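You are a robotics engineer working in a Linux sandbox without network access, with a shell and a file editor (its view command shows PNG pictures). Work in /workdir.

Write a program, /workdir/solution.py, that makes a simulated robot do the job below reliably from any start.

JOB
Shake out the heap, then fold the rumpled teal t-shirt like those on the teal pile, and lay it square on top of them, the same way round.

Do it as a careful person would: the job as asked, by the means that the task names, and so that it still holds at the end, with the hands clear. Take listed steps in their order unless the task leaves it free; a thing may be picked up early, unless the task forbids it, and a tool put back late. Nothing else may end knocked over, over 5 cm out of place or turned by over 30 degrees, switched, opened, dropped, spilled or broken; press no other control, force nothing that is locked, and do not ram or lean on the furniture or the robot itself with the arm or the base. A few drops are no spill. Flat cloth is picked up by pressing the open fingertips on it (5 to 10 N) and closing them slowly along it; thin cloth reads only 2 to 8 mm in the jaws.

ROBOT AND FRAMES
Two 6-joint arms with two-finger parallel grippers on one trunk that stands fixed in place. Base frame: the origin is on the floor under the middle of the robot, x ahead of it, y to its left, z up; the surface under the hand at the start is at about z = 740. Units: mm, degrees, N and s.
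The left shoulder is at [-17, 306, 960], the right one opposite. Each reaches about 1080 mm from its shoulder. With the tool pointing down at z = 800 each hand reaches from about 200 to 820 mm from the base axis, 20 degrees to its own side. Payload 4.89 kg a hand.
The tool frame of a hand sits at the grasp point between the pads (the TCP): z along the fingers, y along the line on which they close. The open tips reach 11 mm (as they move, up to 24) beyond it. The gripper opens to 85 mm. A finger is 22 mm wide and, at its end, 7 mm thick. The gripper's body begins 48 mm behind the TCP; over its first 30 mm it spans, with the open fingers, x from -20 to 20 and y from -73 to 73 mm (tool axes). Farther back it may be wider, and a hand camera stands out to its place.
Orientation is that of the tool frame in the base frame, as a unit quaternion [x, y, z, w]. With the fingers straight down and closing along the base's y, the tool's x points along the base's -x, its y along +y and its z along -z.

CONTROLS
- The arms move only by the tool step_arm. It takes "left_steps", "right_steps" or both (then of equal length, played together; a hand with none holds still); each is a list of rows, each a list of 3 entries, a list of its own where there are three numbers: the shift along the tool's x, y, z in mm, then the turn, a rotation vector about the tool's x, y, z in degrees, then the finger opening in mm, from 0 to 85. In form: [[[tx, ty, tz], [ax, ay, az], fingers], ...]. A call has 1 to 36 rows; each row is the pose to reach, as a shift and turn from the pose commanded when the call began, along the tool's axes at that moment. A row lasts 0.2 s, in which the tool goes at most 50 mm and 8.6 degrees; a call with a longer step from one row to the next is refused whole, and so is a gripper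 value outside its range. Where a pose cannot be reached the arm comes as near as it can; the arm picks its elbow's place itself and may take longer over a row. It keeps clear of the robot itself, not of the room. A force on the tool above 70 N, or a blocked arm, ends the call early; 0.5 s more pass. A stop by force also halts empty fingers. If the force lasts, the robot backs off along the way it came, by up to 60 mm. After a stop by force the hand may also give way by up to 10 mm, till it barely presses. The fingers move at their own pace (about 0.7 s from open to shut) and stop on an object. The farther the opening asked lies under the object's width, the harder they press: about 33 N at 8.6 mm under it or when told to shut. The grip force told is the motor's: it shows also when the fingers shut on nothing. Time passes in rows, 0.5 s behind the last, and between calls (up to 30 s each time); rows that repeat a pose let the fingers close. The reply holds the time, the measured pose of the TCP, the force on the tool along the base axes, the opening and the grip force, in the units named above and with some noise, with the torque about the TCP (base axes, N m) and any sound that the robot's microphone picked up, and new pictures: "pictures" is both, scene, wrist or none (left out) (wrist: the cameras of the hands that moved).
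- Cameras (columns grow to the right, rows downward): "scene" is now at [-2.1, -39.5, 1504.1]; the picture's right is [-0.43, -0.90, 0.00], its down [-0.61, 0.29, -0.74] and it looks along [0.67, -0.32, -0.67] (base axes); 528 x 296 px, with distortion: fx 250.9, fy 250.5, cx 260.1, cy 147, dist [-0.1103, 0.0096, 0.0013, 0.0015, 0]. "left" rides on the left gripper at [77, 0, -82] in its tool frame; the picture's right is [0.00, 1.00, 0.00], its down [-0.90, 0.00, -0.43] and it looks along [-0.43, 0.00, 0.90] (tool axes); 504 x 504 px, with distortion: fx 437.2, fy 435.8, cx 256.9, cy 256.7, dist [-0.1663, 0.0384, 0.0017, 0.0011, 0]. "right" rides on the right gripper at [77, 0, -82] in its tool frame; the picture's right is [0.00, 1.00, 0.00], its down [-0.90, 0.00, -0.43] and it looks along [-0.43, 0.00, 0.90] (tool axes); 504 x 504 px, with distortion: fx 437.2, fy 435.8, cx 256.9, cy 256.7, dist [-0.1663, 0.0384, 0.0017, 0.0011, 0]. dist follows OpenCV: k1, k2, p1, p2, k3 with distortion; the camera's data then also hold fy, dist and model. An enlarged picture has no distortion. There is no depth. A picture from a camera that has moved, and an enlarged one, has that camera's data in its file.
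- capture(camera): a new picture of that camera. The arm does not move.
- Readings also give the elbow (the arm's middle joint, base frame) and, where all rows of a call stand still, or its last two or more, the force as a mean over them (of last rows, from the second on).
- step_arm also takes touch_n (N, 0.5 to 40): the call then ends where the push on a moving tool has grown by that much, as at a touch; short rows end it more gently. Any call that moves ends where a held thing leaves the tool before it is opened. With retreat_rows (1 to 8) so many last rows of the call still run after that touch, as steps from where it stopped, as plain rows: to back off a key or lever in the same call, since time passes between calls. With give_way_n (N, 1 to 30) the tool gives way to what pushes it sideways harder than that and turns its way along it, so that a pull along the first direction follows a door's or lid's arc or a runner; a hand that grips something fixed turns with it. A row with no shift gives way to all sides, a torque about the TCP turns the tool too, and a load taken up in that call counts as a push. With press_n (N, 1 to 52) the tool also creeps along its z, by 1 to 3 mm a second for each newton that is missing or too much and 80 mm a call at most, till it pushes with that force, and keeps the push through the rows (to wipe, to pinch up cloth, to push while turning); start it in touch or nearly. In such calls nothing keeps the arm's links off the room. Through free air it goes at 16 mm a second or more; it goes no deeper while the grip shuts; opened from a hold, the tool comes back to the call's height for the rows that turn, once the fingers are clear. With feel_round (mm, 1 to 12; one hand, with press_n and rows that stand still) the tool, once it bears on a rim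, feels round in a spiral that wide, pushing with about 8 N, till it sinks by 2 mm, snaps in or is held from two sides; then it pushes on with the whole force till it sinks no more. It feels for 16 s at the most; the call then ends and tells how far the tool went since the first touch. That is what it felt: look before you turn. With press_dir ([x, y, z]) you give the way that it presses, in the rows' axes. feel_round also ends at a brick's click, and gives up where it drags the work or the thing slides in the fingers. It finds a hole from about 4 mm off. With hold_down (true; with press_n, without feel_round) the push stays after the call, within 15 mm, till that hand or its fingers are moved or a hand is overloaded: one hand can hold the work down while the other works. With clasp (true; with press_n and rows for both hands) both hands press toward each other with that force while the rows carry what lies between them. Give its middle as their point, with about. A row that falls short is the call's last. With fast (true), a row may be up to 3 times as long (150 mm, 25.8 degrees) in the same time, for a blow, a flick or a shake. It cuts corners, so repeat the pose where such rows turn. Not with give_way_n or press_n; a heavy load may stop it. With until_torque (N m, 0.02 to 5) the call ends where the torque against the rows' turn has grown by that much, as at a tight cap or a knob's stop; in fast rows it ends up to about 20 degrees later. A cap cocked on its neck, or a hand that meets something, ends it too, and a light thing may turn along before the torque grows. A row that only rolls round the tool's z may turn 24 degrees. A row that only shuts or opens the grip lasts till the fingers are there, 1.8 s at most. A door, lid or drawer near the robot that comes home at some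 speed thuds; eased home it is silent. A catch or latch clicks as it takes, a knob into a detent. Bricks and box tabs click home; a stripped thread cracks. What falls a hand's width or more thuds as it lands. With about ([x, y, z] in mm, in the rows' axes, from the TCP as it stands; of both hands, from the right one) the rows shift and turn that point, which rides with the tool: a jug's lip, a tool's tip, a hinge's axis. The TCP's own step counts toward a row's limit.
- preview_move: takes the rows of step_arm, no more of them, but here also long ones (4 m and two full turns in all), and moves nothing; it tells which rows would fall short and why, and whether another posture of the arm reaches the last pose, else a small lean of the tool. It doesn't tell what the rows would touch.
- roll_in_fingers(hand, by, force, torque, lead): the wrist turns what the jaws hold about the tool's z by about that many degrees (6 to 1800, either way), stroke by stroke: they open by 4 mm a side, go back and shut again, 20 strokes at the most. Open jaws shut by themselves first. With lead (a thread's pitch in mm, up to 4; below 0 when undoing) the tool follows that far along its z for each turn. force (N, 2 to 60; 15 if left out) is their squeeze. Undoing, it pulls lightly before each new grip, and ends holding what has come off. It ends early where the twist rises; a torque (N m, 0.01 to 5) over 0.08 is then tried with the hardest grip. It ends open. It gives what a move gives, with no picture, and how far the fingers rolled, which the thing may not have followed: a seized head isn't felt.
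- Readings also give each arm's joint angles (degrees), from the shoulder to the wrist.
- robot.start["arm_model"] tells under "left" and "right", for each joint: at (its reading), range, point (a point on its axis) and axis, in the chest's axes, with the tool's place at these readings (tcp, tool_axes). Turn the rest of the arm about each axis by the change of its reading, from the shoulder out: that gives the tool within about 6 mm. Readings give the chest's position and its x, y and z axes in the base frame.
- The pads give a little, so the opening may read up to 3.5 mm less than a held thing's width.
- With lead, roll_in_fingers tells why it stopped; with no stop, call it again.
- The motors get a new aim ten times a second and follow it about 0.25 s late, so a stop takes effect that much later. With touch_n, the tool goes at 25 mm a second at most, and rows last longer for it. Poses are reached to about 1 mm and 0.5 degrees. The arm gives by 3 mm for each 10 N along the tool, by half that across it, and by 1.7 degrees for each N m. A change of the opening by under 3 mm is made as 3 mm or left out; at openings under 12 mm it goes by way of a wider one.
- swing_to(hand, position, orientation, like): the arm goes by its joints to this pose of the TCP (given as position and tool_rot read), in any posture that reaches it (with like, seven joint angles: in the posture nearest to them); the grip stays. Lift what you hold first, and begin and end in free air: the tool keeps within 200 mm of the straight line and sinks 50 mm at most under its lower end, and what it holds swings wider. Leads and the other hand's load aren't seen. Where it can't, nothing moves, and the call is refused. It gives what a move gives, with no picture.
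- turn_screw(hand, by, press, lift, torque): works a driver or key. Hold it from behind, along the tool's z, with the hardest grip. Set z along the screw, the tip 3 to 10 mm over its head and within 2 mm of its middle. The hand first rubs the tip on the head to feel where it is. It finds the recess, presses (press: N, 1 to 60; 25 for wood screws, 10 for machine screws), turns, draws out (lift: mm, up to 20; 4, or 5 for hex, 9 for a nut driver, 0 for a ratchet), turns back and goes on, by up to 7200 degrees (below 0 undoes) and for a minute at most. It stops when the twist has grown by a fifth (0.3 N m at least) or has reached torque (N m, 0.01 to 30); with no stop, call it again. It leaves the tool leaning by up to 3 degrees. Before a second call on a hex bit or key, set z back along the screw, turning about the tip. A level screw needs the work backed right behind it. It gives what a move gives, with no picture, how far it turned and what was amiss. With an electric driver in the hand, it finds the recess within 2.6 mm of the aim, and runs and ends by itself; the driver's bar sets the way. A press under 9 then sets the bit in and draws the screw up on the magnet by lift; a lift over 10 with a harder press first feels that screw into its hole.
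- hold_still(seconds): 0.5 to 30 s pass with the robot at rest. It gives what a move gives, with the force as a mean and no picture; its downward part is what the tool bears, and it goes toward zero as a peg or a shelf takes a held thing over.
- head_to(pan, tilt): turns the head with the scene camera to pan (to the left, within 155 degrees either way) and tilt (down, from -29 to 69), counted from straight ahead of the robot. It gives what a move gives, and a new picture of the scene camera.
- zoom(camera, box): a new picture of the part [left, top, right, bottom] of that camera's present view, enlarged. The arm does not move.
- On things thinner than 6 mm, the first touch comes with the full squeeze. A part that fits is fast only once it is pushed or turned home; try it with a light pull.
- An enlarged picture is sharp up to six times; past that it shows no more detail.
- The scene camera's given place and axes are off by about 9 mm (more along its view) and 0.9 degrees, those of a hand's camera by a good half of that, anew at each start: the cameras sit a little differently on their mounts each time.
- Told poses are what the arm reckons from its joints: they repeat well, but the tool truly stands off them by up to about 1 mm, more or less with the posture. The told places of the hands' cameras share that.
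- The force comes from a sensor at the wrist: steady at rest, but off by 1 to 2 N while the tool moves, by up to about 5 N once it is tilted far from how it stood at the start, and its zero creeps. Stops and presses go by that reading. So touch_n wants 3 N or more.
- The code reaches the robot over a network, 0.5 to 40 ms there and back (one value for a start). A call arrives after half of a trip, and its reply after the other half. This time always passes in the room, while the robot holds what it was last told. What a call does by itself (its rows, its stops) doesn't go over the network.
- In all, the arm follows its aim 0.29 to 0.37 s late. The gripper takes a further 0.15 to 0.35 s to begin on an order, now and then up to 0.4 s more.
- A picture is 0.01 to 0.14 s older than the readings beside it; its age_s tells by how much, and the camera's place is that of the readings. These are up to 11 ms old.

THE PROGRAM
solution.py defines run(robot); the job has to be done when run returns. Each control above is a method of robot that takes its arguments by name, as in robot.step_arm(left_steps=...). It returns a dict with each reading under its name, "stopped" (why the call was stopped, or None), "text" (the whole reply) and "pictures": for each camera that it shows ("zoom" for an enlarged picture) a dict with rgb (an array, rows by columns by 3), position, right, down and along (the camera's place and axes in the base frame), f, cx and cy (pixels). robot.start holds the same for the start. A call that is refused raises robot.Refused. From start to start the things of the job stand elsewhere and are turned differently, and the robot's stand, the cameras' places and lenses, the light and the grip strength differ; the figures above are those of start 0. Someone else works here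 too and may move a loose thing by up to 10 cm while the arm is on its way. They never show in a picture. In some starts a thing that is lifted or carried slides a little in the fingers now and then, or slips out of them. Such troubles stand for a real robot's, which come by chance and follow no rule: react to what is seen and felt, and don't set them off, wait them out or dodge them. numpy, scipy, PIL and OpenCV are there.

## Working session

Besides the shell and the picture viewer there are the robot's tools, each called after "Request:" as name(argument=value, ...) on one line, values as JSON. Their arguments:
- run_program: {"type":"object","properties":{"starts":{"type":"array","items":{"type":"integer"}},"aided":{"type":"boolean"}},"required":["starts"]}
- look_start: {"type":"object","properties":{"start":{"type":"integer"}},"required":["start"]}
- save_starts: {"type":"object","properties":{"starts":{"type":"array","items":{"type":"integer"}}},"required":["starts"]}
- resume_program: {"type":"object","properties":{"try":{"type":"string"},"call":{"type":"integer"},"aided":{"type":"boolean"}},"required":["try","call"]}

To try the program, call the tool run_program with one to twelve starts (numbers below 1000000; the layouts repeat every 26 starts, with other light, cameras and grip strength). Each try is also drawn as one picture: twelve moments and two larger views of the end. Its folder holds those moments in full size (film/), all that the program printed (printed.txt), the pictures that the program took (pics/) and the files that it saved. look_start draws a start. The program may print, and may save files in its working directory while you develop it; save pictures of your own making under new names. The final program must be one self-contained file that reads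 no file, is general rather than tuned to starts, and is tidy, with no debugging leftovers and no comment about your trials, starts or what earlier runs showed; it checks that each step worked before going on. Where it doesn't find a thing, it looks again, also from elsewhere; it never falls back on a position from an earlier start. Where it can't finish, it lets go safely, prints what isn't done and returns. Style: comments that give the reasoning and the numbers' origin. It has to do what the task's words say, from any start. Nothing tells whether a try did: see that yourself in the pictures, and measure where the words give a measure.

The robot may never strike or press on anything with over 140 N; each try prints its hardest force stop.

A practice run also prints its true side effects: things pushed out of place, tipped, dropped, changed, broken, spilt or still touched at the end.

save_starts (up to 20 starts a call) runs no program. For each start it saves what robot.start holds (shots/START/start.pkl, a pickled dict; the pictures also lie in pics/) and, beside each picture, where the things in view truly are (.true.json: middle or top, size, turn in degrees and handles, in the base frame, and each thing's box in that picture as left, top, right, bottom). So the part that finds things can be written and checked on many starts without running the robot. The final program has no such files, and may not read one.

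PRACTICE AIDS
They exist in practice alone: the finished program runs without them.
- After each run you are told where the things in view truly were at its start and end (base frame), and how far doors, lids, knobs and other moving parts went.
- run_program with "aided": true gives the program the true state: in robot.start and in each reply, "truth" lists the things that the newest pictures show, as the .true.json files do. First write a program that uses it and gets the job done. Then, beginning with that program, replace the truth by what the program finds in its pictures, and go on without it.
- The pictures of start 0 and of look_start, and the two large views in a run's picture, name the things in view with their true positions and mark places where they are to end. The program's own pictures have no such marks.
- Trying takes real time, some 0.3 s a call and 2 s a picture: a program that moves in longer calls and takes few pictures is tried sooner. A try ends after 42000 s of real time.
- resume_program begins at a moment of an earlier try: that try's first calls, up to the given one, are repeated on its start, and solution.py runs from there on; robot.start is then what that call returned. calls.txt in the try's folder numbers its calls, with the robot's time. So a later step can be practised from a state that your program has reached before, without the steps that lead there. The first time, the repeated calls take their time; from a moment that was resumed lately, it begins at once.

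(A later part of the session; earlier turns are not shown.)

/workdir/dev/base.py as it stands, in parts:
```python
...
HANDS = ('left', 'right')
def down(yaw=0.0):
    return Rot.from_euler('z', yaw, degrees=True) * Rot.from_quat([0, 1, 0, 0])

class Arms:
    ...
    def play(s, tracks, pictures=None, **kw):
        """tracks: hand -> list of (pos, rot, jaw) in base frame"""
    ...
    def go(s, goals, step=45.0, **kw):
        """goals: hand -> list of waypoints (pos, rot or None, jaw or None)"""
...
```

Request:
run_program(starts=[0], aided=true)

```text
start 0: the program ran to its end; ended at 18 s after 10 calls; force stops 0; side effects: none; picture: runs/004_start0/film.png
truly, at the start (base frame, mm): teal t-shirt middle [752.0, -382.0, 772.0], its own corners (two of the hem, then the upper outer ends) [[673.0, -377.0, 741.0], [746.0, -378.0, 741.0], [789.0, -486.0, 741.0], [707.0, -299.0, 741.0]], the middle of its top edge [833.0, -415.0, 745.0], 20% lying open; folded teal t-shirt middle [401.0, -273.0, 777.0], turned -85.0 degrees; folded teal t-shirt middle [403.0, -279.0, 756.0], turned -88.0 degrees; shirt board middle [401.0, -278.0, 743.0], turned -87.0 degrees
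truly, at the end (base frame, mm): teal t-shirt middle [752.0, -382.0, 772.0], its own corners (two of the hem, then the upper outer ends) [[673.0, -377.0, 741.0], [746.0, -378.0, 741.0], [789.0, -486.0, 741.0], [707.0, -299.0, 741.0]], the middle of its top edge [833.0, -415.0, 745.0], 20% lying open
ight_opening', 'right_grasp_force', 'right_joint angles', 'right_elbow', "left joints allow a turn about the tool's z of", "right joints allow a turn about the tool's z of", 'the left forearm leant on something, up to 70 N', 'chest position', 'chest axes', 'head pan, tilt', 'stops so far', 'stopped in row 15 (left hand)', 'truth', 'pictures'])
t: 11.5
left_position: [369.4, 500.0, 1100.6]
left_tool_rot: [0.002, 1.0, -0.004, 0.002]
left_ft_force: [0.3, 0.2, -0.2]
left_ft_torque: [-0.03, 0.04, 0.0]
left_opening: 85.1
left_grasp_force: 0.2
left_joint angles: [-39.8, -28.3, 0.0, 117.1, 88.6, 89.6, -40.0]
left_elbow: [-91.2, 286.0, 1333.8]
right_position: [351.2, -700.9, 1101.5]
right_tool_rot: [-0.001, 1.0, -0.001, 0.001]
right_ft_force: [-0.1, 0.4, -0.5]
right_ft_torque: [-0.02, 0.0, 0.01]
right_opening: 85.1
right_grasp_force: 0.0
right_joint angles: [-63.3, -15.1, 0.0, 109.0, 94.1, 90.0, -63.3]
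right_elbow: [17.0, -318.0, 1370.1]
the left forearm leant on something, up to 20 N
chest position: [-0.2, -0.7, 959.9]
chest axes: [[1.0, 0.0, 0.0001], [0.0, 1.0, 0.0007], [-0.0001, -0.0007, 1.0]]
head pan, tilt: [-0.1, 55.0]
stops so far: 1
{'position': array([-6.7000e+00, -1.0000e+00,  1.4851e+03]), 'right': array([-1.1e-03, -1.0e+00, -7.0e-04]), 'down': array([-0.8193,  0.0013, -0.5734]), 'along': array([ 5.734e-01, -1.000e-04, -8.193e-01]), 'f': 466.2, 'cx': 254.5, 'cy': 150.5, 'age_s': 0.027} (296, 528, 3)
{'position': array([ -12.4,  -43.5, 1492.2]), 'right': array([-5.009e-01, -8.655e-01, -6.000e-04]), 'down': array([-0.6635,  0.3844, -0.6419]), 'along': array([ 0.5558, -0.3211, -0.7668]), 'f': 426.7, 'cx': 255.5, 'cy': 116.1, 'age_s': 0.027} (296, 528, 3)
t: 17.6
left_position: [369.4, 500.0, 1100.6]
left_tool_rot: [0.002, 1.0, -0.004, 0.002]
left_ft_force: [-0.2, 0.2, 0.3]
left_ft_torque: [-0.02, -0.04, 0.0]
left_opening: 85.1
left_grasp_force: 0.0
left_joint angles: [-39.8, -28.3, 0.0, 117.1, 88.6, 89.6, -40.0]
left_elbow: [-91.2, 286.0, 1333.8]
right_position: [351.2, -700.9, 1101.5]
right_tool_rot: [0.0, 1.0, -0.001, 0.001]
right_ft_force: [0.1, 0.2, -0.9]
right_ft_torque: [0.0, 0.02, 0.01]
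right_opening: 85.1
right_grasp_force: 0.1
right_joint angles: [-63.3, -15.1, 0.0, 109.0, 94.1, 90.0, -63.3]
right_elbow: [17.0, -318.0, 1370.1]
the left forearm leant on something, up to 20 N
chest position: [-0.2, -0.7, 959.9]
chest axes: [[1.0, 0.0, 0.0001], [0.0, 1.0, 0.0007], [-0.0001, -0.0007, 1.0]]
head pan, tilt: [-0.1, 20.0]
stops so far: 1
58.70960307121277
```

```bash
cd /workdir; ls -R runs/004_start0; cat runs/004_start0/printed.txt | head -50; cat runs/004_start0/calls.txt
```

```text
runs/004_start0:
calls.txt
film
film.png
pics
printed.txt
solution.py

runs/004_start0/film:
00_0s.png
01_3s.png
02_3s.png
03_10s.png
04_12s.png
05_13s.png
06_13s.png
07_15s.png
08_16s.png
09_18s.png
10_18s.png
11_18s.png

runs/004_start0/pics:
000_left.json
000_left.png
000_right.json
000_right.png
000_scene.json
000_scene.png
001_left.json
001_left.png
001_right.json
001_right.png
001_scene.json
001_scene.png
002_right.json
002_right.png
005_scene.json
005_scene.png
006_zoom.json
006_zoom.png
007_scene.json
007_scene.png
008_zoom.json
008_zoom.png
009_scene.json
009_scene.png
010_scene.json
010_scene.png
011_scene.json
011_scene.png
stopped: stopped in row 15 (left hand): the arm was blocked (forearm on something outside); the commanded pose is now the measured one
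t: 3.5
left_position: [369.2, 500.1, 1100.4]
left_tool_rot: [0.002, 1.0, -0.004, 0.002]
left_ft_force: [0.0, 0.2, 0.2]
left_ft_torque: [-0.03, 0.0, 0.0]
left_opening: 85.1
left_grasp_force: 0.0
left_joint angles: [-39.8, -28.4, 0.0, 117.2, 88.6, 89.6, -40.0]
left_elbow: [-91.0, 285.0, 1334.0]
right_position: [471.3, -307.7, 1120.3]
right_tool_rot: [0.0, 1.0, 0.001, 0.0]
right_ft_force: [0.1, -0.5, -0.2]
right_ft_torque: [0.07, 0.03, 0.0]
right_opening: 85.1
right_grasp_force: 0.1
right_joint angles: [-3.1, -11.9, 0.0, 103.8, 92.0, 89.9, -3.1]
right_elbow: [-27.0, -408.0, 1375.9]
left joints allow a turn about the tool's z of: [130.0, -210.0]
right joints allow a turn about the tool's z of: [170.0, -170.0]
the left forearm leant on something, up to 70 N
chest position: [0.2, -0.5, 960.0]
chest axes: [[1.0, 0.0002, -0.0001], [-0.0002, 1.0, 0.0005], [0.0001, -0.0005, 1.0]]
head pan, tilt: [-25.3, 42.4]
stops so far: 1
stopped in row 15 (left hand): the arm was blocked (forearm on something outside); the commanded pose is now the measured one dict_keys(['stopped', 'text', 't', 'left_position', 'left_tool_rot', 'left_ft_force', 'left_ft_torque', 'left_opening', 'left_grasp_force', 'left_joint angles', 'left_elbow', 'right_position', 'right_tool_rot', 'right_ft_force', 'right_ft_torque', 'right_opening', 'right_grasp_force', 'right_joint angles', 'right_elbow', "left joints allow a turn about the tool's z of", "right joints allow a turn about the tool's z of", 'the left forearm leant on something, up to 70 N', 'chest position', 'chest axes', 'head pan, tilt', 'stops so far', 'stopped in row 15 (left hand)', 'truth', 'pictures'])
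t: 11.5
left_position: [369.4, 500.0, 1100.6]
left_tool_rot: [0.002, 1.0, -0.004, 0.002]
left_ft_force: [0.3, 0.2, -0.2]
left_ft_torque: [-0.03, 0.04, 0.0]
left_opening: 85.1
left_grasp_force: 0.2
left_joint angles: [-39.8, -28.3, 0.0, 117.1, 88.6, 89.6, -40.0]
left_elbow: [-91.2, 286.0, 1333.8]
right_position: [351.2, -700.9, 1101.5]
right_tool_rot: [-0.001, 1.0, -0.001, 0.001]
right_ft_force: [-0.1, 0.4, -0.5]
right_ft_torque: [-0.02, 0.0, 0.01]
right_opening: 85.1
right_grasp_force: 0.0
right_joint angles: [-63.3, -15.1, 0.0, 109.0, 94.1, 90.0, -63.3]
right_elbow: [17.0, -318.0, 1370.1]
the left forearm leant on something, up to 20 N
chest position: [-0.2, -0.7, 959.9]
chest axes: [[1.0, 0.0, 0.0001], [0.0, 1.0, 0.0007], [-0.0001, -0.0007, 1.0]]
head pan, tilt: [-0.1, 55.0]
stops so far: 1
{'position': array([-6.7000e+00, -1.0000e+00,  1.4851e+03]), 'right': array([-1.1e-03, -1.0e+00, -7.0e-04]), 'down': array([-0.8193,  0.0013, -0.5734]), 'along': array([ 5.734e-01, -1.000e-04, -8.193e-01]), 'f': 466.2, 'cx': 254.5, 'cy': 150.5, 'age_s': 0.027} (296, 528, 3)
{'position': array([ -12.4,  -43.5, 1492.2]), 'right': array([-5.009e-01, -8.655e-01, -6.000e-04]), 'down': array([-0.6635,  0.3844, -0.6419]), 'along': array([ 0.5558, -0.3211, -0.7668]), 'f': 426.7, 'cx': 255.5, 'cy': 116.1, 'age_s': 0.027} (296, 528, 3)
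1 3.5 s step_arm
2 6.3 s step_arm
3 10.2 s step_arm
4 11.5 s head_to
5 11.5 s zoom
6 12.9 s head_to
7 12.9 s zoom
8 14.6 s head_to
9 16.0 s head_to
10 17.6 s head_to
```

View /workdir/runs/004_start0/film.png

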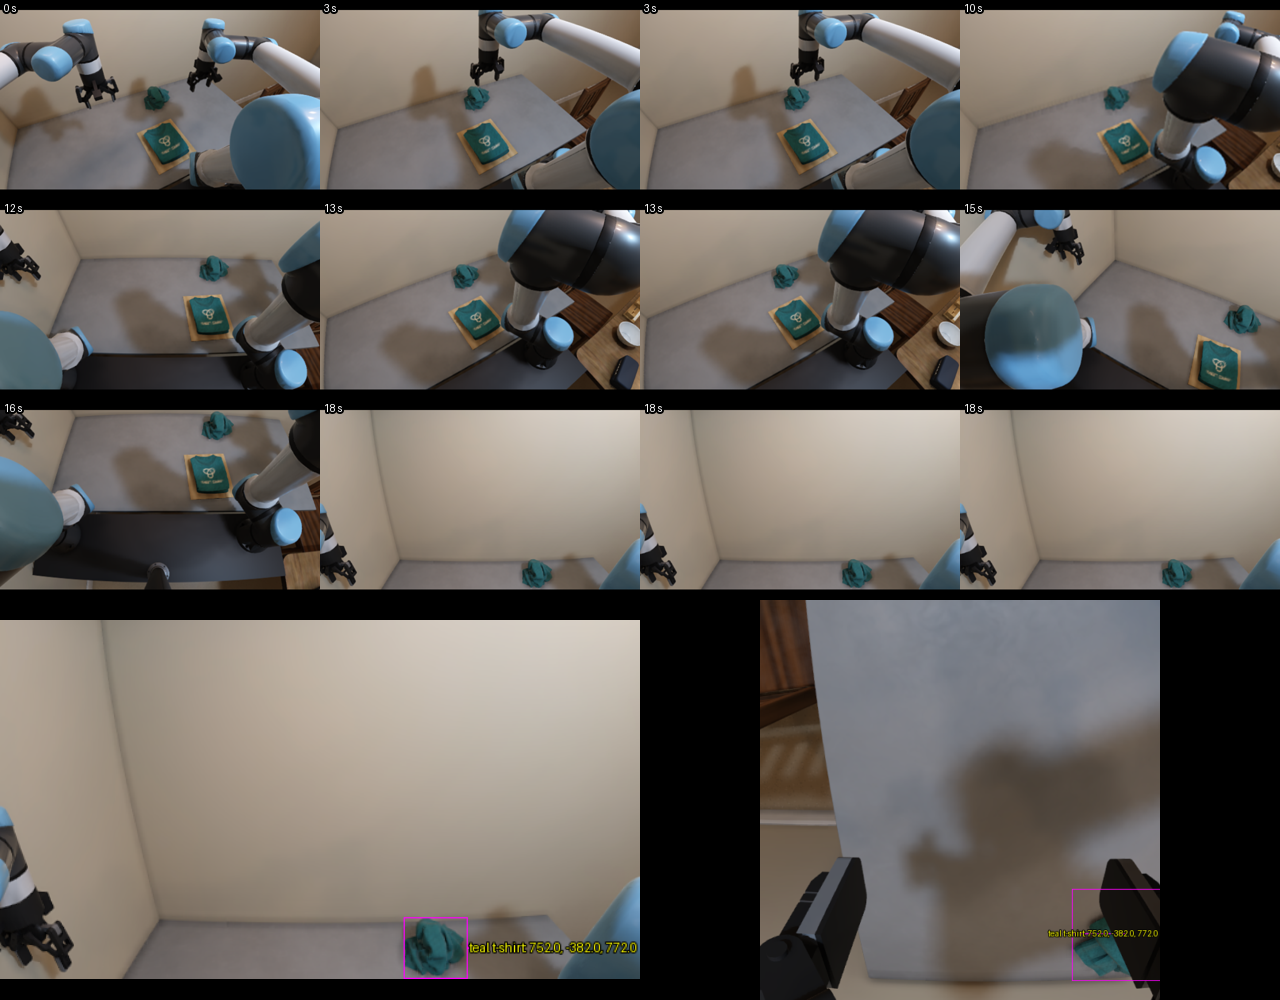

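```bash
cd /workdir; cat > dev/vis.py <<'E'
import numpy as np, cv2, json
def load(path):
    c=json.load(open(path+'.json'))
    c['rgb']=cv2.imread(path+'.png')[:,:,::-1].copy()
    return c
def project(c,P):
    P=np.asarray(P,float)-np.asarray(c['position'])
    z=P@np.asarray(c['along']); z=np.where(z<1,np.nan,z)
    x=P@np.asarray(c['right'])/z; y=P@np.asarray(c['down'])/z
    if c.get('dist') is not None:
        k1,k2,p1,p2,k3=c['dist']; r2=x*x+y*y
        g=1+k1*r2+k2*r2**2+k3*r2**3
        g=np.where(r2>2.5,np.nan,g)
        x,y=x*g+2*p1*x*y+p2*(r2+2*x*x),y*g+p1*(r2+2*y*y)+2*p2*x*y
    return np.stack([c['cx']+c['f']*x,c['cy']+c.get('fy',c['f'])*y],-1)
def ortho(c,x0=100,x1=950,y0=-850,y1=750,z=740,res=1.0,grid=True):
    xs=np.arange(x1,x0,-res); ys=np.arange(y1,y0,-res)
    X,Y=np.meshgrid(xs,ys,indexing='ij')
    uv=np.nan_to_num(project(c,np.stack([X,Y,np.full_like(X,z)],-1)),nan=-9).astype(np.float32)
    im=cv2.remap(c['rgb'],uv[...,0],uv[...,1],cv2.INTER_CUBIC)[:,:,::-1].copy()
    if grid:
        for x in range(int(np.ceil(x0/100))*100,int(x1),100):
            for y in range(int(np.ceil(y0/100))*100,int(y1),100):
                cv2.circle(im,(int((y1-y)/res),int((x1-x)/res)),1,(0,0,255),-1)
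            cv2.putText(im,str(x),(0,int((x1-x)/res)),0,0.4,(0,255,255),1)
        for y in range(int(np.ceil(y0/100))*100,int(y1),100):
            cv2.putText(im,str(y),(int((y1-y)/res),12),0,0.4,(0,255,255),1)
    return im
E
python3 - <<'E'
import sys; sys.path.insert(0,'dev')
from vis import *
cv2.imwrite('view/a.png',np.vstack([ortho(load('runs/004_start0/pics/005_scene'),res=1.4),ortho(load('runs/004_start0/pics/001_scene'),res=1.4)]))
cv2.imwrite('view/b.png',cv2.resize(np.hstack([cv2.imread('runs/004_start0/pics/001_right.png'),cv2.imread('runs/004_start0/pics/002_right.png')]),None,fx=1.5,fy=1.5,interpolation=cv2.INTER_CUBIC))
E
```

```text
(no output)
```

View /workdir/view/a.png

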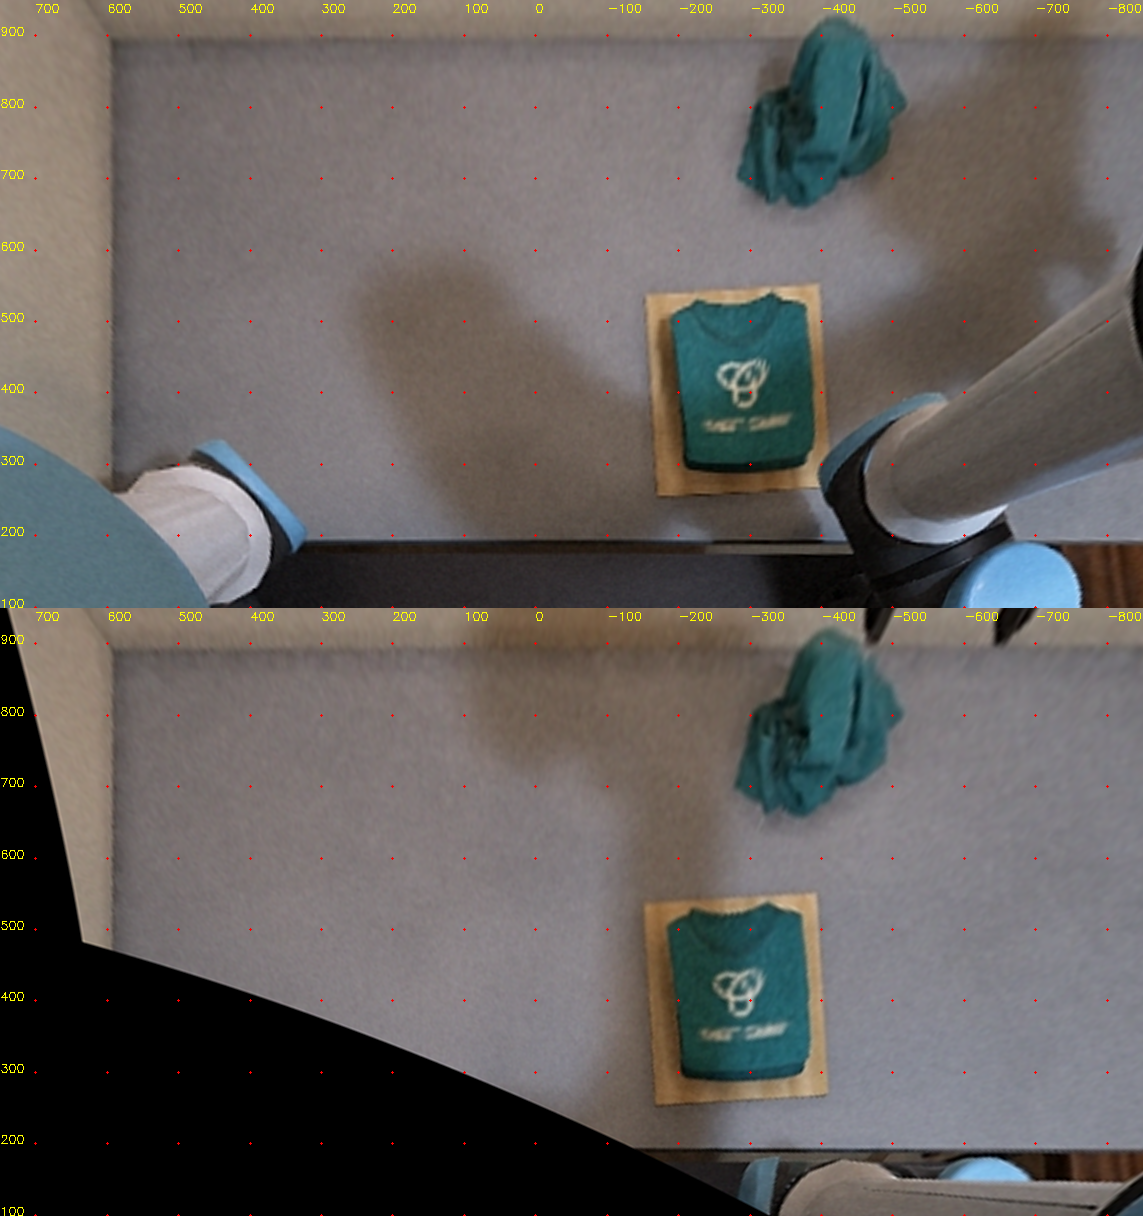

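View /workdir/view/b.png

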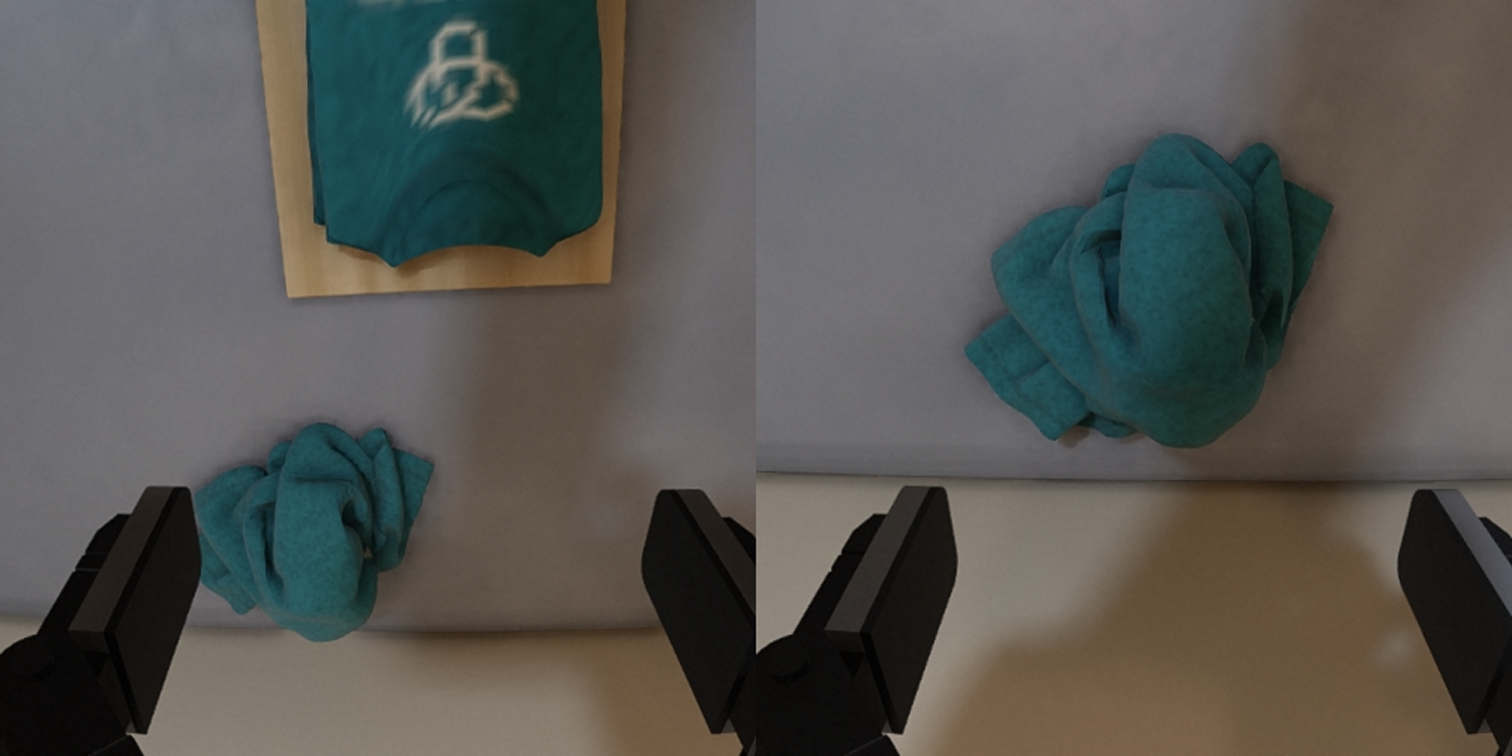

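```bash
cd /workdir; which gcc cc g++ clang; python3 -c "import numba" ; python3 -c "import torch"; python3 -c "import sklearn"; python3 -c "import mujoco"; python3 --version
cat >> dev/base.py <<'E'

TABLE = 740.0
def tip_len(opening):
    # finger linkage: tips reach 11 mm past the TCP when open, 24 mm when shut
    return float(np.interp(opening, [0, 20, 40, 60, 85], [24, 23.6, 22, 18.5, 11]))

def shirt_truth(r):
    for t in r.get('truth', {}).get('things', []) if isinstance(r.get('truth'), dict) else r.get('truth', []):
        if t['name'] == 'teal t-shirt':
            return t

def brief(r, tag=''):
    print(tag, 't', r['t'], *[(h[0], r[h + '_position'], 'F', r[h + '_ft_force'], 'o', r[h + '_opening'], r[h + '_grasp_force']) for h in HANDS])

def pinch(A, spots, opening=40, force=6, z=TABLE, rows=6):
    """spots: hand -> (xy, yaw)"""
    A.go({h: [([xy[0], xy[1], max(A.pos[h][2], z + 100)], down(yaw), opening), ([xy[0], xy[1], z + tip_len(opening) + 12],)] for h, (xy, yaw) in spots.items()})
    brief(A.last, 'above')
    tr = {h: [(A.pos[h], A.rot[h], opening)] * 6 + [(A.pos[h], A.rot[h], j) for j in np.linspace(opening, 0, rows + 1)[1:]] + [(A.pos[h], A.rot[h], 0)] * 3 for h in spots}
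    A.play(tr, press_n=force)
    brief(A.last, 'pinched')
E
cat > dev/e2.py <<'E'
def run(robot):
    import time
    A = Arms(robot)
    t0=time.time()
    print(robot.start['truth'])
    T=shirt_truth(robot.start)
    oc=np.array(T['own_corners'])
    c=np.array(T['centre'])
    pl=oc[3,:2]+[-12,0]; pr=oc[2,:2]+[-3,-2]
    r=A.go({'left': ([600, -100, 1000], down(0)), 'right': ([650, -550, 1000], down(0))})
    pinch(A,{'left':(pl,-60)},opening=30)
    print(time.time()-t0)
    r=A.go({'left': ([pl[0], pl[1]+60, 800],)},step=20,pictures='both'); brief(r); print(shirt_truth(r))
    pinch(A,{'right':(pr,-30)},opening=30)
    print(time.time()-t0)
    r=A.go({'right': ([pr[0], pr[1], 800],)},step=20,pictures='both'); brief(r); print(shirt_truth(r))
    r=A.go({'left': ([680, -150, 1250],),'right': ([720, -500, 1250],)},step=30,pictures='scene'); brief(r); print(shirt_truth(r))
    print(time.time()-t0)
    r=A.go({'left': ([600, 330, 1300],down(0)),'right': ([600, -70, 1300],down(0))},step=40); brief(r)
    r=robot.head_to(pan=10,tilt=35); print(shirt_truth(r))
    print(time.time()-t0)
E
cat dev/base.py dev/e2.py > solution.py
```

```text
Python 3.13.15
which: no gcc in (/usr/local/sbin:/usr/local/bin:/usr/sbin:/usr/bin:/sbin:/bin)
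which: no cc in (/usr/local/sbin:/usr/local/bin:/usr/sbin:/usr/bin:/sbin:/bin)
which: no g++ in (/usr/local/sbin:/usr/local/bin:/usr/sbin:/usr/bin:/sbin:/bin)
which: no clang in (/usr/local/sbin:/usr/local/bin:/usr/sbin:/usr/bin:/sbin:/bin)
Traceback (most recent call last):
  File "<string>", line 1, in <module>
    import numba
ModuleNotFoundError: No module named 'numba'
Traceback (most recent call last):
  File "<string>", line 1, in <module>
    import torch
ModuleNotFoundError: No module named 'torch'
Traceback (most recent call last):
  File "<string>", line 1, in <module>
    import sklearn
ModuleNotFoundError: No module named 'sklearn'
```

Request:
run_program(starts=[0], aided=true)

```text
start 0: the program ran to its end; ended at 28 s after 10 calls; force stops 0; side effects: camp tee is still touched; picture: runs/005_start0/film.png
truly, at the start (base frame, mm): teal t-shirt middle [752.0, -382.0, 772.0], its own corners (two of the hem, then the upper outer ends) [[673.0, -377.0, 741.0], [746.0, -378.0, 741.0], [789.0, -486.0, 741.0], [707.0, -299.0, 741.0]], the middle of its top edge [833.0, -415.0, 745.0], 20% lying open; folded teal t-shirt middle [401.0, -273.0, 777.0], turned -85.0 degrees; folded teal t-shirt middle [403.0, -279.0, 756.0], turned -88.0 degrees; shirt board middle [401.0, -278.0, 743.0], turned -87.0 degrees
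truly, at the end (base frame, mm): teal t-shirt middle [579.0, -65.0, 1016.0], its own corners (two of the hem, then the upper outer ends) [[636.0, -79.0, 796.0], [528.0, -13.0, 954.0], [605.0, -78.0, 1274.0], [532.0, -96.0, 827.0]], the middle of its top edge [621.0, -122.0, 1063.0], 11% lying open
 [0.1, 0.6, -0.4], 'o', 85.1, 0.2)
22.4350266456604
 t 11.6 ('l', [695.1, -238.4, 799.8], 'F', [-0.3, -0.1, 0.1], 'o', 0.0, 26.5) ('r', [650.1, -549.9, 999.6], 'F', [0.5, 0.5, -0.5], 'o', 85.1, 0.1)
{'name': 'teal t-shirt', 'centre': [752.0, -382.0, 772.0], 'corners': [[845.0, -438.0, 742.0], [693.0, -275.0, 743.0], [658.0, -320.0, 744.0], [786.0, -505.0, 748.0]], 'top_z': 851.0, 'own_corners': [[673.0, -377.0, 741.0], [746.0, -378.0, 741.0], [789.0, -486.0, 741.0], [707.0, -299.0, 741.0]], 'lies_open': 0.2, 'neck': [833.0, -415.0, 745.0]}
above t 14.3 ('l', [695.2, -238.5, 800.0], 'F', [-0.4, 0.3, 0.0], 'o', 0.0, 27.1) ('r', [786.1, -487.7, 774.6], 'F', [0.5, 0.2, -0.5], 'o', 29.6, 0.1)
pinched t 19.2 ('l', [695.0, -238.4, 800.1], 'F', [-0.6, 0.2, -0.1], 'o', 0.0, 26.4) ('r', [786.4, -487.5, 766.2], 'F', [-0.5, 0.6, 6.0], 'o', 2.3, 32.2)
157.7056167125702
 t 20.4 ('l', [695.1, -238.5, 799.8], 'F', [-0.9, 0.1, 0.2], 'o', 0.0, 26.2) ('r', [785.3, -488.1, 797.3], 'F', [0.2, -0.2, -0.9], 'o', 2.3, 33.0)
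{'name': 'teal t-shirt', 'centre': [752.0, -386.0, 771.0], 'corners': [[848.0, -441.0, 742.0], [693.0, -275.0, 743.0], [658.0, -320.0, 744.0], [731.0, -489.0, 746.0]], 'top_z': 850.0, 'own_corners': [[673.0, -377.0, 741.0], [746.0, -382.0, 741.0], [788.0, -491.0, 764.0], [707.0, -299.0, 741.0]], 'lies_open': 0.21, 'neck': [834.0, -417.0, 745.0]}
short left [ 680. -150. 1250.] [687.6, -198.9, 996.0]
short right [ 720. -500. 1250.] [753.6, -494.4, 1022.1]
 t 22.7 ('l', [687.6, -198.9, 996.0], 'F', [0.4, 0.2, -0.1], 'o', 0.0, 26.4) ('r', [753.6, -494.4, 1022.1], 'F', [-0.1, 0.1, -1.0], 'o', 2.3, 32.9)
{'name': 'teal t-shirt', 'centre': [730.0, -419.0, 815.0], 'corners': [[796.0, -528.0, 832.0], [787.0, -320.0, 745.0], [669.0, -312.0, 744.0], [672.0, -497.0, 771.0]], 'top_z': 1012.0, 'own_corners': [[667.0, -376.0, 741.0], [737.0, -441.0, 746.0], [754.0, -503.0, 995.0], [720.0, -304.0, 741.0]], 'lies_open': 0.23, 'neck': [807.0, -487.0, 793.0]}
233.68915605545044
 t 26.7 ('l', [600.2, 330.5, 1299.6], 'F', [0.1, 0.0, -0.4], 'o', 0.0, 26.6) ('r', [600.4, -68.8, 1300.0], 'F', [0.4, -0.1, -0.7], 'o', 2.3, 32.9)
{'name': 'teal t-shirt', 'centre': [579.0, -65.0, 1016.0], 'corners': [[630.0, -141.0, 1114.0], [645.0, -7.0, 889.0], [495.0, -20.0, 864.0], [510.0, -91.0, 826.0]], 'top_z': 1290.0, 'own_corners': [[636.0, -79.0, 796.0], [528.0, -13.0, 954.0], [605.0, -78.0, 1274.0], [532.0, -96.0, 827.0]], 'lies_open': 0.11, 'neck': [621.0, -122.0, 1063.0]}
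328.48425030708313
```

```bash
cd /workdir; head -c 3000 runs/005_start0/printed.txt; cat runs/005_start0/calls.txt; ls runs/005_start0/pics; python3 -c "import mujoco; print(mujoco.__version__)"; python3 -m pip list 2>/dev/null; ls $(python3 -c "import numpy,os;print(os.path.dirname(os.path.dirname(numpy.__file__)))")
```

```text
[{'name': 'teal t-shirt', 'centre': [752.0, -382.0, 772.0], 'corners': [[845.0, -438.0, 742.0], [693.0, -275.0, 743.0], [658.0, -320.0, 744.0], [786.0, -505.0, 748.0]], 'top_z': 851.0, 'own_corners': [[673.0, -377.0, 741.0], [746.0, -378.0, 741.0], [789.0, -486.0, 741.0], [707.0, -299.0, 741.0]], 'lies_open': 0.2, 'neck': [833.0, -415.0, 745.0]}, {'name': 'folded teal t-shirt', 'centre': [401.0, -273.0, 777.0], 'size': [189.0, 229.0, 21.0], 'yaw': -85.0, 'tilt': 0, 'foot_top_z': [767.0, 788.0]}, {'name': 'folded teal t-shirt', 'centre': [403.0, -279.0, 756.0], 'size': [189.0, 229.0, 21.0], 'yaw': -88.0, 'tilt': 0, 'foot_top_z': [744.0, 768.0]}, {'name': 'shirt board', 'centre': [401.0, -278.0, 743.0], 'size': [240.0, 280.0, 6.0], 'yaw': -87.0, 'tilt': 0, 'foot_top_z': [740.0, 746.0]}]
short left [ 695. -299.  775.] [658.5, -223.5, 999.5]
above t 4.0 ('l', [658.5, -223.5, 999.5], 'F', [-0.6, 0.0, 0.2], 'o', 30.4, 0.0) ('r', [649.9, -550.1, 999.7], 'F', [0.4, 0.5, -0.4], 'o', 85.1, 0.1)
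pinched t 9.1 ('l', [658.3, -223.6, 956.1], 'F', [-0.3, 0.0, 0.4], 'o', 0.0, 26.0) ('r', [650.0, -549.9, 999.6], 'F', [0.1, 0.6, -0.4], 'o', 85.1, 0.2)
22.4350266456604
 t 11.6 ('l', [695.1, -238.4, 799.8], 'F', [-0.3, -0.1, 0.1], 'o', 0.0, 26.5) ('r', [650.1, -549.9, 999.6], 'F', [0.5, 0.5, -0.5], 'o', 85.1, 0.1)
{'name': 'teal t-shirt', 'centre': [752.0, -382.0, 772.0], 'corners': [[845.0, -438.0, 742.0], [693.0, -275.0, 743.0], [658.0, -320.0, 744.0], [786.0, -505.0, 748.0]], 'top_z': 851.0, 'own_corners': [[673.0, -377.0, 741.0], [746.0, -378.0, 741.0], [789.0, -486.0, 741.0], [707.0, -299.0, 741.0]], 'lies_open': 0.2, 'neck': [833.0, -415.0, 745.0]}
above t 14.3 ('l', [695.2, -238.5, 800.0], 'F', [-0.4, 0.3, 0.0], 'o', 0.0, 27.1) ('r', [786.1, -487.7, 774.6], 'F', [0.5, 0.2, -0.5], 'o', 29.6, 0.1)
pinched t 19.2 ('l', [695.0, -238.4, 800.1], 'F', [-0.6, 0.2, -0.1], 'o', 0.0, 26.4) ('r', [786.4, -487.5, 766.2], 'F', [-0.5, 0.6, 6.0], 'o', 2.3, 32.2)
157.7056167125702
 t 20.4 ('l', [695.1, -238.5, 799.8], 'F', [-0.9, 0.1, 0.2], 'o', 0.0, 26.2) ('r', [785.3, -488.1, 797.3], 'F', [0.2, -0.2, -0.9], 'o', 2.3, 33.0)
{'name': 'teal t-shirt', 'centre': [752.0, -386.0, 771.0], 'corners': [[848.0, -441.0, 742.0], [693.0, -275.0, 743.0], [658.0, -320.0, 744.0], [731.0, -489.0, 746.0]], 'top_z': 850.0, 'own_corners': [[673.0, -377.0, 741.0], [746.0, -382.0, 741.0], [788.0, -491.0, 764.0], [707.0, -299.0, 741.0]], 'lies_open': 0.21, 'neck': [834.0, -417.0, 745.0]}
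short left [ 680. -150. 1250.] [687.6, -198.9, 996.0]
short right [ 720. -500. 1250.] [753.6, -494.4, 1022.1]
 t 22.7 ('l', [687.6, -198.9, 996.0], 'F', [0.4, 0.2, -0.1], 'o', 0.0, 26.4) ('r', [753.6, -494.4, 1022.1], 'F', [-0.1, 0.1, -1.0], 'o', 2.3, 32.9)
{'name': 'teal t-shirt', 'centre': [730.0, -419.0, 815.0], 'corners': [[796.0, -528.0, 832.0], [787.0, -320.0, 745.0], [669.0, -312.0, 744.0], [672.0, -497.0, 771.0]], 'top_z': 1012.0, 'own_corners': [[667.0, -376.0, 741.0], [737.0, -441.0, 746.0], [754.0, -5031 1.9 s step_arm
2 4.0 s step_arm
3 9.1 s step_arm
4 11.6 s step_arm
5 14.3 s step_arm
6 19.2 s step_arm
7 20.4 s step_arm
8 22.7 s step_arm
9 26.7 s step_arm
10 28.1 s head_to
000_left.json
000_left.png
000_right.json
000_right.png
000_scene.json
000_scene.png
005_left.json
005_left.png
005_scene.json
005_scene.png
009_right.json
009_right.png
009_scene.json
009_scene.png
010_scene.json
010_scene.png
012_scene.json
012_scene.png
3.10.0
OpenGL
PIL
__pycache__
absl
absl_py-2.2.2.dist-info
etils
etils-1.12.0.dist-info
fsspec
fsspec-2024.12.0.dist-info
glfw
glfw-2.10.0.dist-info
importlib_resources
importlib_resources-6.4.4.dist-info
mujoco
mujoco-3.10.0.dist-info
mujoco.libs
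numpy
numpy-2.3.5.dist-info
numpy.libs
pillow-12.3.0.dist-info
pillow.libs
pyopengl-3.1.10.dist-info
scipy
scipy-1.16.1.dist-info
scipy.libs
typing_extensions-4.15.0.dist-info
typing_extensions.py
zipp
zipp-3.21.0.dist-info
```

View /workdir/runs/005_start0/film.png

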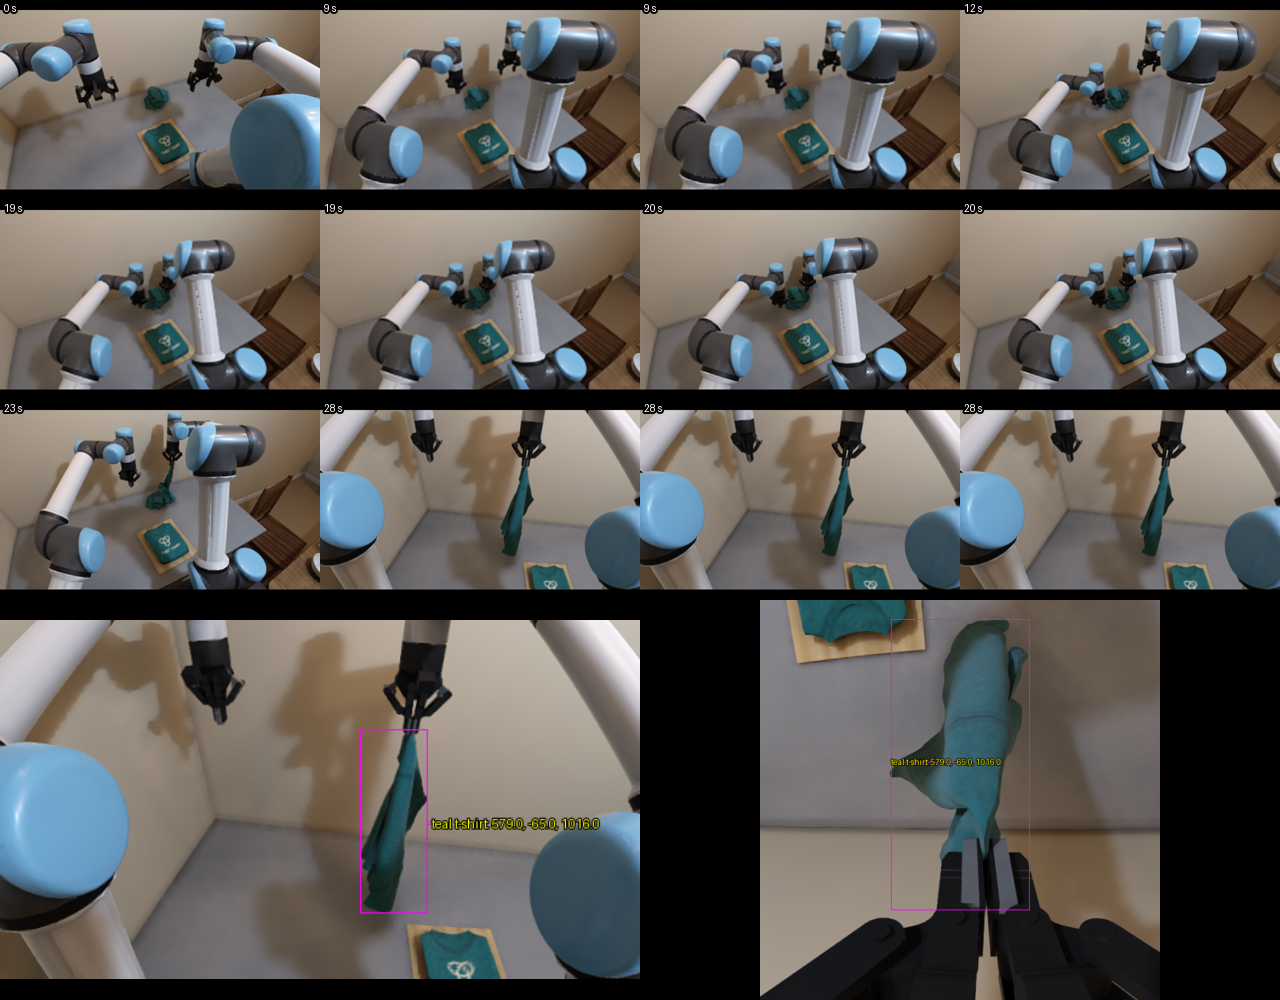

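```bash
cd /workdir; python3 - <<'E'
s=open('dev/base.py').read()
i=s.index('def pinch(A')
s=s[:i]+'''def pinch(A, spots, opening=30, force=6, z=TABLE):
    """spots: hand -> (xy, yaw)"""
    A.go({h: [([xy[0], xy[1], z + 90], down(yaw), opening), ([xy[0], xy[1], z + tip_len(opening) + 4],)] for h, (xy, yaw) in spots.items()})
    brief(A.last, 'above')
    tr = {h: [(A.pos[h], A.rot[h], j) for j in (opening, opening, opening, opening / 2, 0)] for h in spots}
    A.play(tr, press_n=force)
    brief(A.last, 'pinched')

import time
T0 = time.time()
def tell(r, tag=''):
    brief(r, tag + ' real %d' % (time.time() - T0))
    t = shirt_truth(r)
    if t: print('    ', t['own_corners'], 'neck', t['neck'], 'open', t['lies_open'], 'top', t['top_z'])
'''
open('dev/base.py','w').write(s)
E
cat > dev/e3.py <<'E'
def run(robot):
    A = Arms(robot)
    T=shirt_truth(robot.start)
    oc=np.array(T['own_corners'])
    pl=oc[3,:2]; pr=oc[2,:2]
    robot.head_to(pan=0,tilt=50)
    r=A.go({'left': ([450, 250, 950], down(0)), 'right': ([pl[0], pl[1], 950], down(90),30)},pictures='both')
    pinch(A,{'right':(pl,90)})
    tell(A.last)
    r=A.go({'right': [([pl[0], pl[1]+20, 790],),([660,-90,790],),([660,-80,768],),(None,None,40),(None,None,40),([660,-80,900],),([600,-400,950],down(0))]},step=40,pictures='both'); tell(r,'dragged')
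    robot.zoom(camera='scene',box=[230,50,450,174])
    oc=np.array(shirt_truth(r)['own_corners'])
    pl=oc[3,:2]; pr=oc[2,:2]
    pinch(A,{'left':(pl,-90),'right':(pr,90)})
    tell(A.last)
    r=A.go({'left': [([pl[0]-30, pl[1]+30, 950],),([560, 370, 1230],)],'right': [([pr[0]-30, pr[1]+120, 950],),([560, -30, 1230],)]},step=45,pictures='both'); tell(r,'up')
    r=robot.head_to(pan=10,tilt=40); tell(r)
    robot.zoom(camera='scene',box=[120,20,420,260])
E
cat dev/base.py dev/e3.py > solution.py
```

```text
(no output)
```

Request:
run_program(starts=[0,5], aided=true)

```text
start 0: the program ran to its end; ended at 36 s after 11 calls; force stops 0; side effects: camp tee is still touched; picture: runs/006_start0/film.png
truly, at the start (base frame, mm): teal t-shirt middle [752.0, -382.0, 772.0], its own corners (two of the hem, then the upper outer ends) [[673.0, -377.0, 741.0], [746.0, -378.0, 741.0], [789.0, -486.0, 741.0], [707.0, -299.0, 741.0]], the middle of its top edge [833.0, -415.0, 745.0], 20% lying open; folded teal t-shirt middle [401.0, -273.0, 777.0], turned -85.0 degrees; folded teal t-shirt middle [403.0, -279.0, 756.0], turned -88.0 degrees; shirt board middle [401.0, -278.0, 743.0], turned -87.0 degrees
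truly, at the end (base frame, mm): teal t-shirt middle [554.0, 212.0, 1102.0], its own corners (two of the hem, then the upper outer ends) [[545.0, 381.0, 936.0], [534.0, 87.0, 895.0], [561.0, -29.0, 1211.0], [540.0, 376.0, 1165.0]], the middle of its top edge [560.0, 192.0, 1088.0], 16% lying open
above t 6.3 ('l', [450.1, 250.2, 950.1], 'F', [0.3, -1.1, 0.7], 'o', 85.1, 0.2) ('r', [706.6, -298.8, 768.0], 'F', [0.4, 0.6, 3.9], 'o', 30.4, 0.3)
pinched t 13.4 ('l', [450.0, 250.2, 950.2], 'F', [-0.1, -1.2, 0.6], 'o', 85.1, 0.0) ('r', [707.6, -298.7, 768.1], 'F', [1.0, -0.1, 6.6], 'o', 5.3, 6.2)
 real 311 t 13.4 ('l', [450.0, 250.2, 950.2], 'F', [-0.1, -1.2, 0.6], 'o', 85.1, 0.0) ('r', [707.6, -298.7, 768.1], 'F', [1.0, -0.1, 6.6], 'o', 5.3, 6.2)
     [[673.0, -376.0, 741.0], [746.0, -378.0, 741.0], [790.0, -486.0, 741.0], [702.0, -304.0, 741.0]] neck [833.0, -414.0, 745.0] open 0.2 top 849.0
dragged real 454 t 19.8 ('l', [450.1, 250.0, 950.2], 'F', [-0.2, -0.3, 0.6], 'o', 85.1, 0.0) ('r', [600.6, -400.4, 948.2], 'F', [0.7, 0.6, -0.4], 'o', 39.5, 0.0)
     [[646.0, -317.0, 742.0], [698.0, -269.0, 743.0], [783.0, -316.0, 742.0], [664.0, -82.0, 742.0]] neck [781.0, -220.0, 746.0] open 0.28 top 825.0
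above t 23.3 ('l', [664.3, -82.2, 768.5], 'F', [-0.9, -0.3, 4.2], 'o', 30.0, 0.0) ('r', [782.4, -316.1, 765.4], 'F', [-0.6, 0.6, 4.8], 'o', 30.0, 0.0)
pinched t 30.6 ('l', [664.5, -82.2, 769.2], 'F', [0.3, -0.3, 6.0], 'o', 6.5, 3.7) ('r', [782.2, -315.8, 765.8], 'F', [1.0, -0.6, 6.2], 'o', 3.0, 32.7)
 real 817 t 30.6 ('l', [664.5, -82.2, 769.2], 'F', [0.3, -0.3, 6.0], 'o', 6.5, 3.7) ('r', [782.2, -315.8, 765.8], 'F', [1.0, -0.6, 6.2], 'o', 3.0, 32.7)
     [[646.0, -317.0, 742.0], [699.0, -269.0, 743.0], [782.0, -313.0, 747.0], [661.0, -81.0, 741.0]] neck [781.0, -220.0, 745.0] open 0.27 top 826.0
up real 948 t 34.7 ('l', [558.4, 368.9, 1228.4], 'F', [0.0, -0.4, 0.0], 'o', 3.0, 32.4) ('r', [562.0, -31.8, 1229.5], 'F', [0.5, 0.6, -0.8], 'o', 3.0, 33.1)
     [[543.0, 372.0, 935.0], [528.0, 87.0, 896.0], [561.0, -29.0, 1211.0], [538.0, 376.0, 1166.0]] neck [555.0, 192.0, 1088.0] open 0.17 top 1214.0
 real 977 t 35.9 ('l', [558.7, 368.6, 1228.5], 'F', [-0.3, -0.6, -0.4], 'o', 3.0, 33.3) ('r', [561.9, -31.7, 1229.6], 'F', [0.2, 0.6, -0.8], 'o', 3.0, 33.2)
     [[545.0, 381.0, 936.0], [534.0, 87.0, 895.0], [561.0, -29.0, 1211.0], [540.0, 376.0, 1165.0]] neck [560.0, 192.0, 1088.0] open 0.16 top 1214.0

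start 5: the program ran to its end; ended at 33 s after 11 calls; force stops 0; side effects: camp tee is still touched; picture: runs/006_start5/film.png
truly, at the start (base frame, mm): teal t-shirt middle [709.0, -354.0, 772.0], its own corners (two of the hem, then the upper outer ends) [[635.0, -382.0, 741.0], [702.0, -353.0, 741.0], [785.0, -434.0, 741.0], [634.0, -297.0, 741.0]], the middle of its top edge [796.0, -352.0, 745.0], 20% lying open; folded teal t-shirt middle [417.0, -354.0, 777.0], turned -100.0 degrees; folded teal t-shirt middle [414.0, -366.0, 756.0], turned -103.0 degrees; shirt board middle [415.0, -358.0, 743.0], turned -101.0 degrees
truly, at the end (base frame, mm): teal t-shirt middle [558.0, 214.0, 1104.0], its own corners (two of the hem, then the upper outer ends) [[536.0, 388.0, 957.0], [537.0, 100.0, 894.0], [560.0, -23.0, 1207.0], [559.0, 369.0, 1196.0]], the middle of its top edge [570.0, 193.0, 1083.0], 17% lying open
above t 6.0 ('l', [450.0, 249.7, 949.4], 'F', [0.2, -0.3, 0.3], 'o', 85.2, 0.1) ('r', [634.5, -296.7, 767.9], 'F', [-0.6, 0.7, 6.7], 'o', 30.5, 0.2)
pinched t 13.2 ('l', [450.1, 249.7, 949.4], 'F', [-0.1, -0.4, 0.6], 'o', 85.2, 0.0) ('r', [634.6, -297.0, 768.8], 'F', [1.7, 0.3, 6.3], 'o', 5.3, 6.2)
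 real 316 t 13.2 ('l', [450.1, 249.7, 949.4], 'F', [-0.1, -0.4, 0.6], 'o', 85.2, 0.0) ('r', [634.6, -297.0, 768.8], 'F', [1.7, 0.3, 6.3], 'o', 5.3, 6.2)
     [[634.0, -382.0, 741.0], [701.0, -353.0, 741.0], [785.0, -434.0, 741.0], [628.0, -300.0, 741.0]] neck [795.0, -350.0, 745.0] open 0.2 top 848.0
dragged real 460 t 19.5 ('l', [450.0, 249.7, 949.5], 'F', [0.7, -0.3, 0.4], 'o', 85.2, 0.1) ('r', [599.7, -401.3, 947.2], 'F', [0.3, 0.5, -0.8], 'o', 40.3, 0.1)
     [[611.0, -301.0, 742.0], [672.0, -260.0, 742.0], [756.0, -315.0, 741.0], [662.0, -74.0, 741.0]] neck [771.0, -221.0, 745.0] open 0.28 top 823.0
above t 22.9 ('l', [661.7, -74.8, 769.1], 'F', [-0.6, 0.0, 6.9], 'o', 30.0, 0.0) ('r', [755.4, -314.8, 765.3], 'F', [-1.0, -0.6, 8.6], 'o', 30.5, 0.6)
pinched t 28.3 ('l', [661.8, -74.8, 769.9], 'F', [1.4, -1.2, 5.7], 'o', 4.1, 25.9) ('r', [755.9, -314.4, 765.8], 'F', [0.3, 0.4, 5.7], 'o', 3.1, 25.8)
 real 766 t 28.3 ('l', [661.8, -74.8, 769.9], 'F', [1.4, -1.2, 5.7], 'o', 4.1, 25.9) ('r', [755.9, -314.4, 765.8], 'F', [0.3, 0.4, 5.7], 'o', 3.1, 25.8)
     [[611.0, -301.0, 742.0], [672.0, -260.0, 742.0], [756.0, -310.0, 748.0], [655.0, -74.0, 741.0]] neck [772.0, -215.0, 745.0] open 0.27 top 824.0
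short right [ 560.  -30. 1230.] [560.4, -26.7, 1225.3]
up real 881 t 32.3 ('l', [561.8, 369.0, 1228.9], 'F', [0.0, -0.8, -0.2], 'o', 4.1, 25.4) ('r', [560.4, -26.7, 1225.3], 'F', [0.4, 0.3, -0.6], 'o', 3.1, 25.9)
     [[533.0, 340.0, 958.0], [553.0, 139.0, 957.0], [560.0, -23.0, 1208.0], [558.0, 369.0, 1196.0]] neck [566.0, 194.0, 1082.0] open 0.18 top 1219.0
 real 919 t 33.4 ('l', [562.7, 369.2, 1228.8], 'F', [0.0, -0.9, 0.3], 'o', 4.1, 25.6) ('r', [560.5, -26.8, 1225.3], 'F', [0.2, 0.1, -1.0], 'o', 3.1, 25.7)
     [[536.0, 388.0, 957.0], [537.0, 100.0, 894.0], [560.0, -23.0, 1207.0], [559.0, 369.0, 1196.0]] neck [570.0, 193.0, 1083.0] open 0.17 top 1219.0
```

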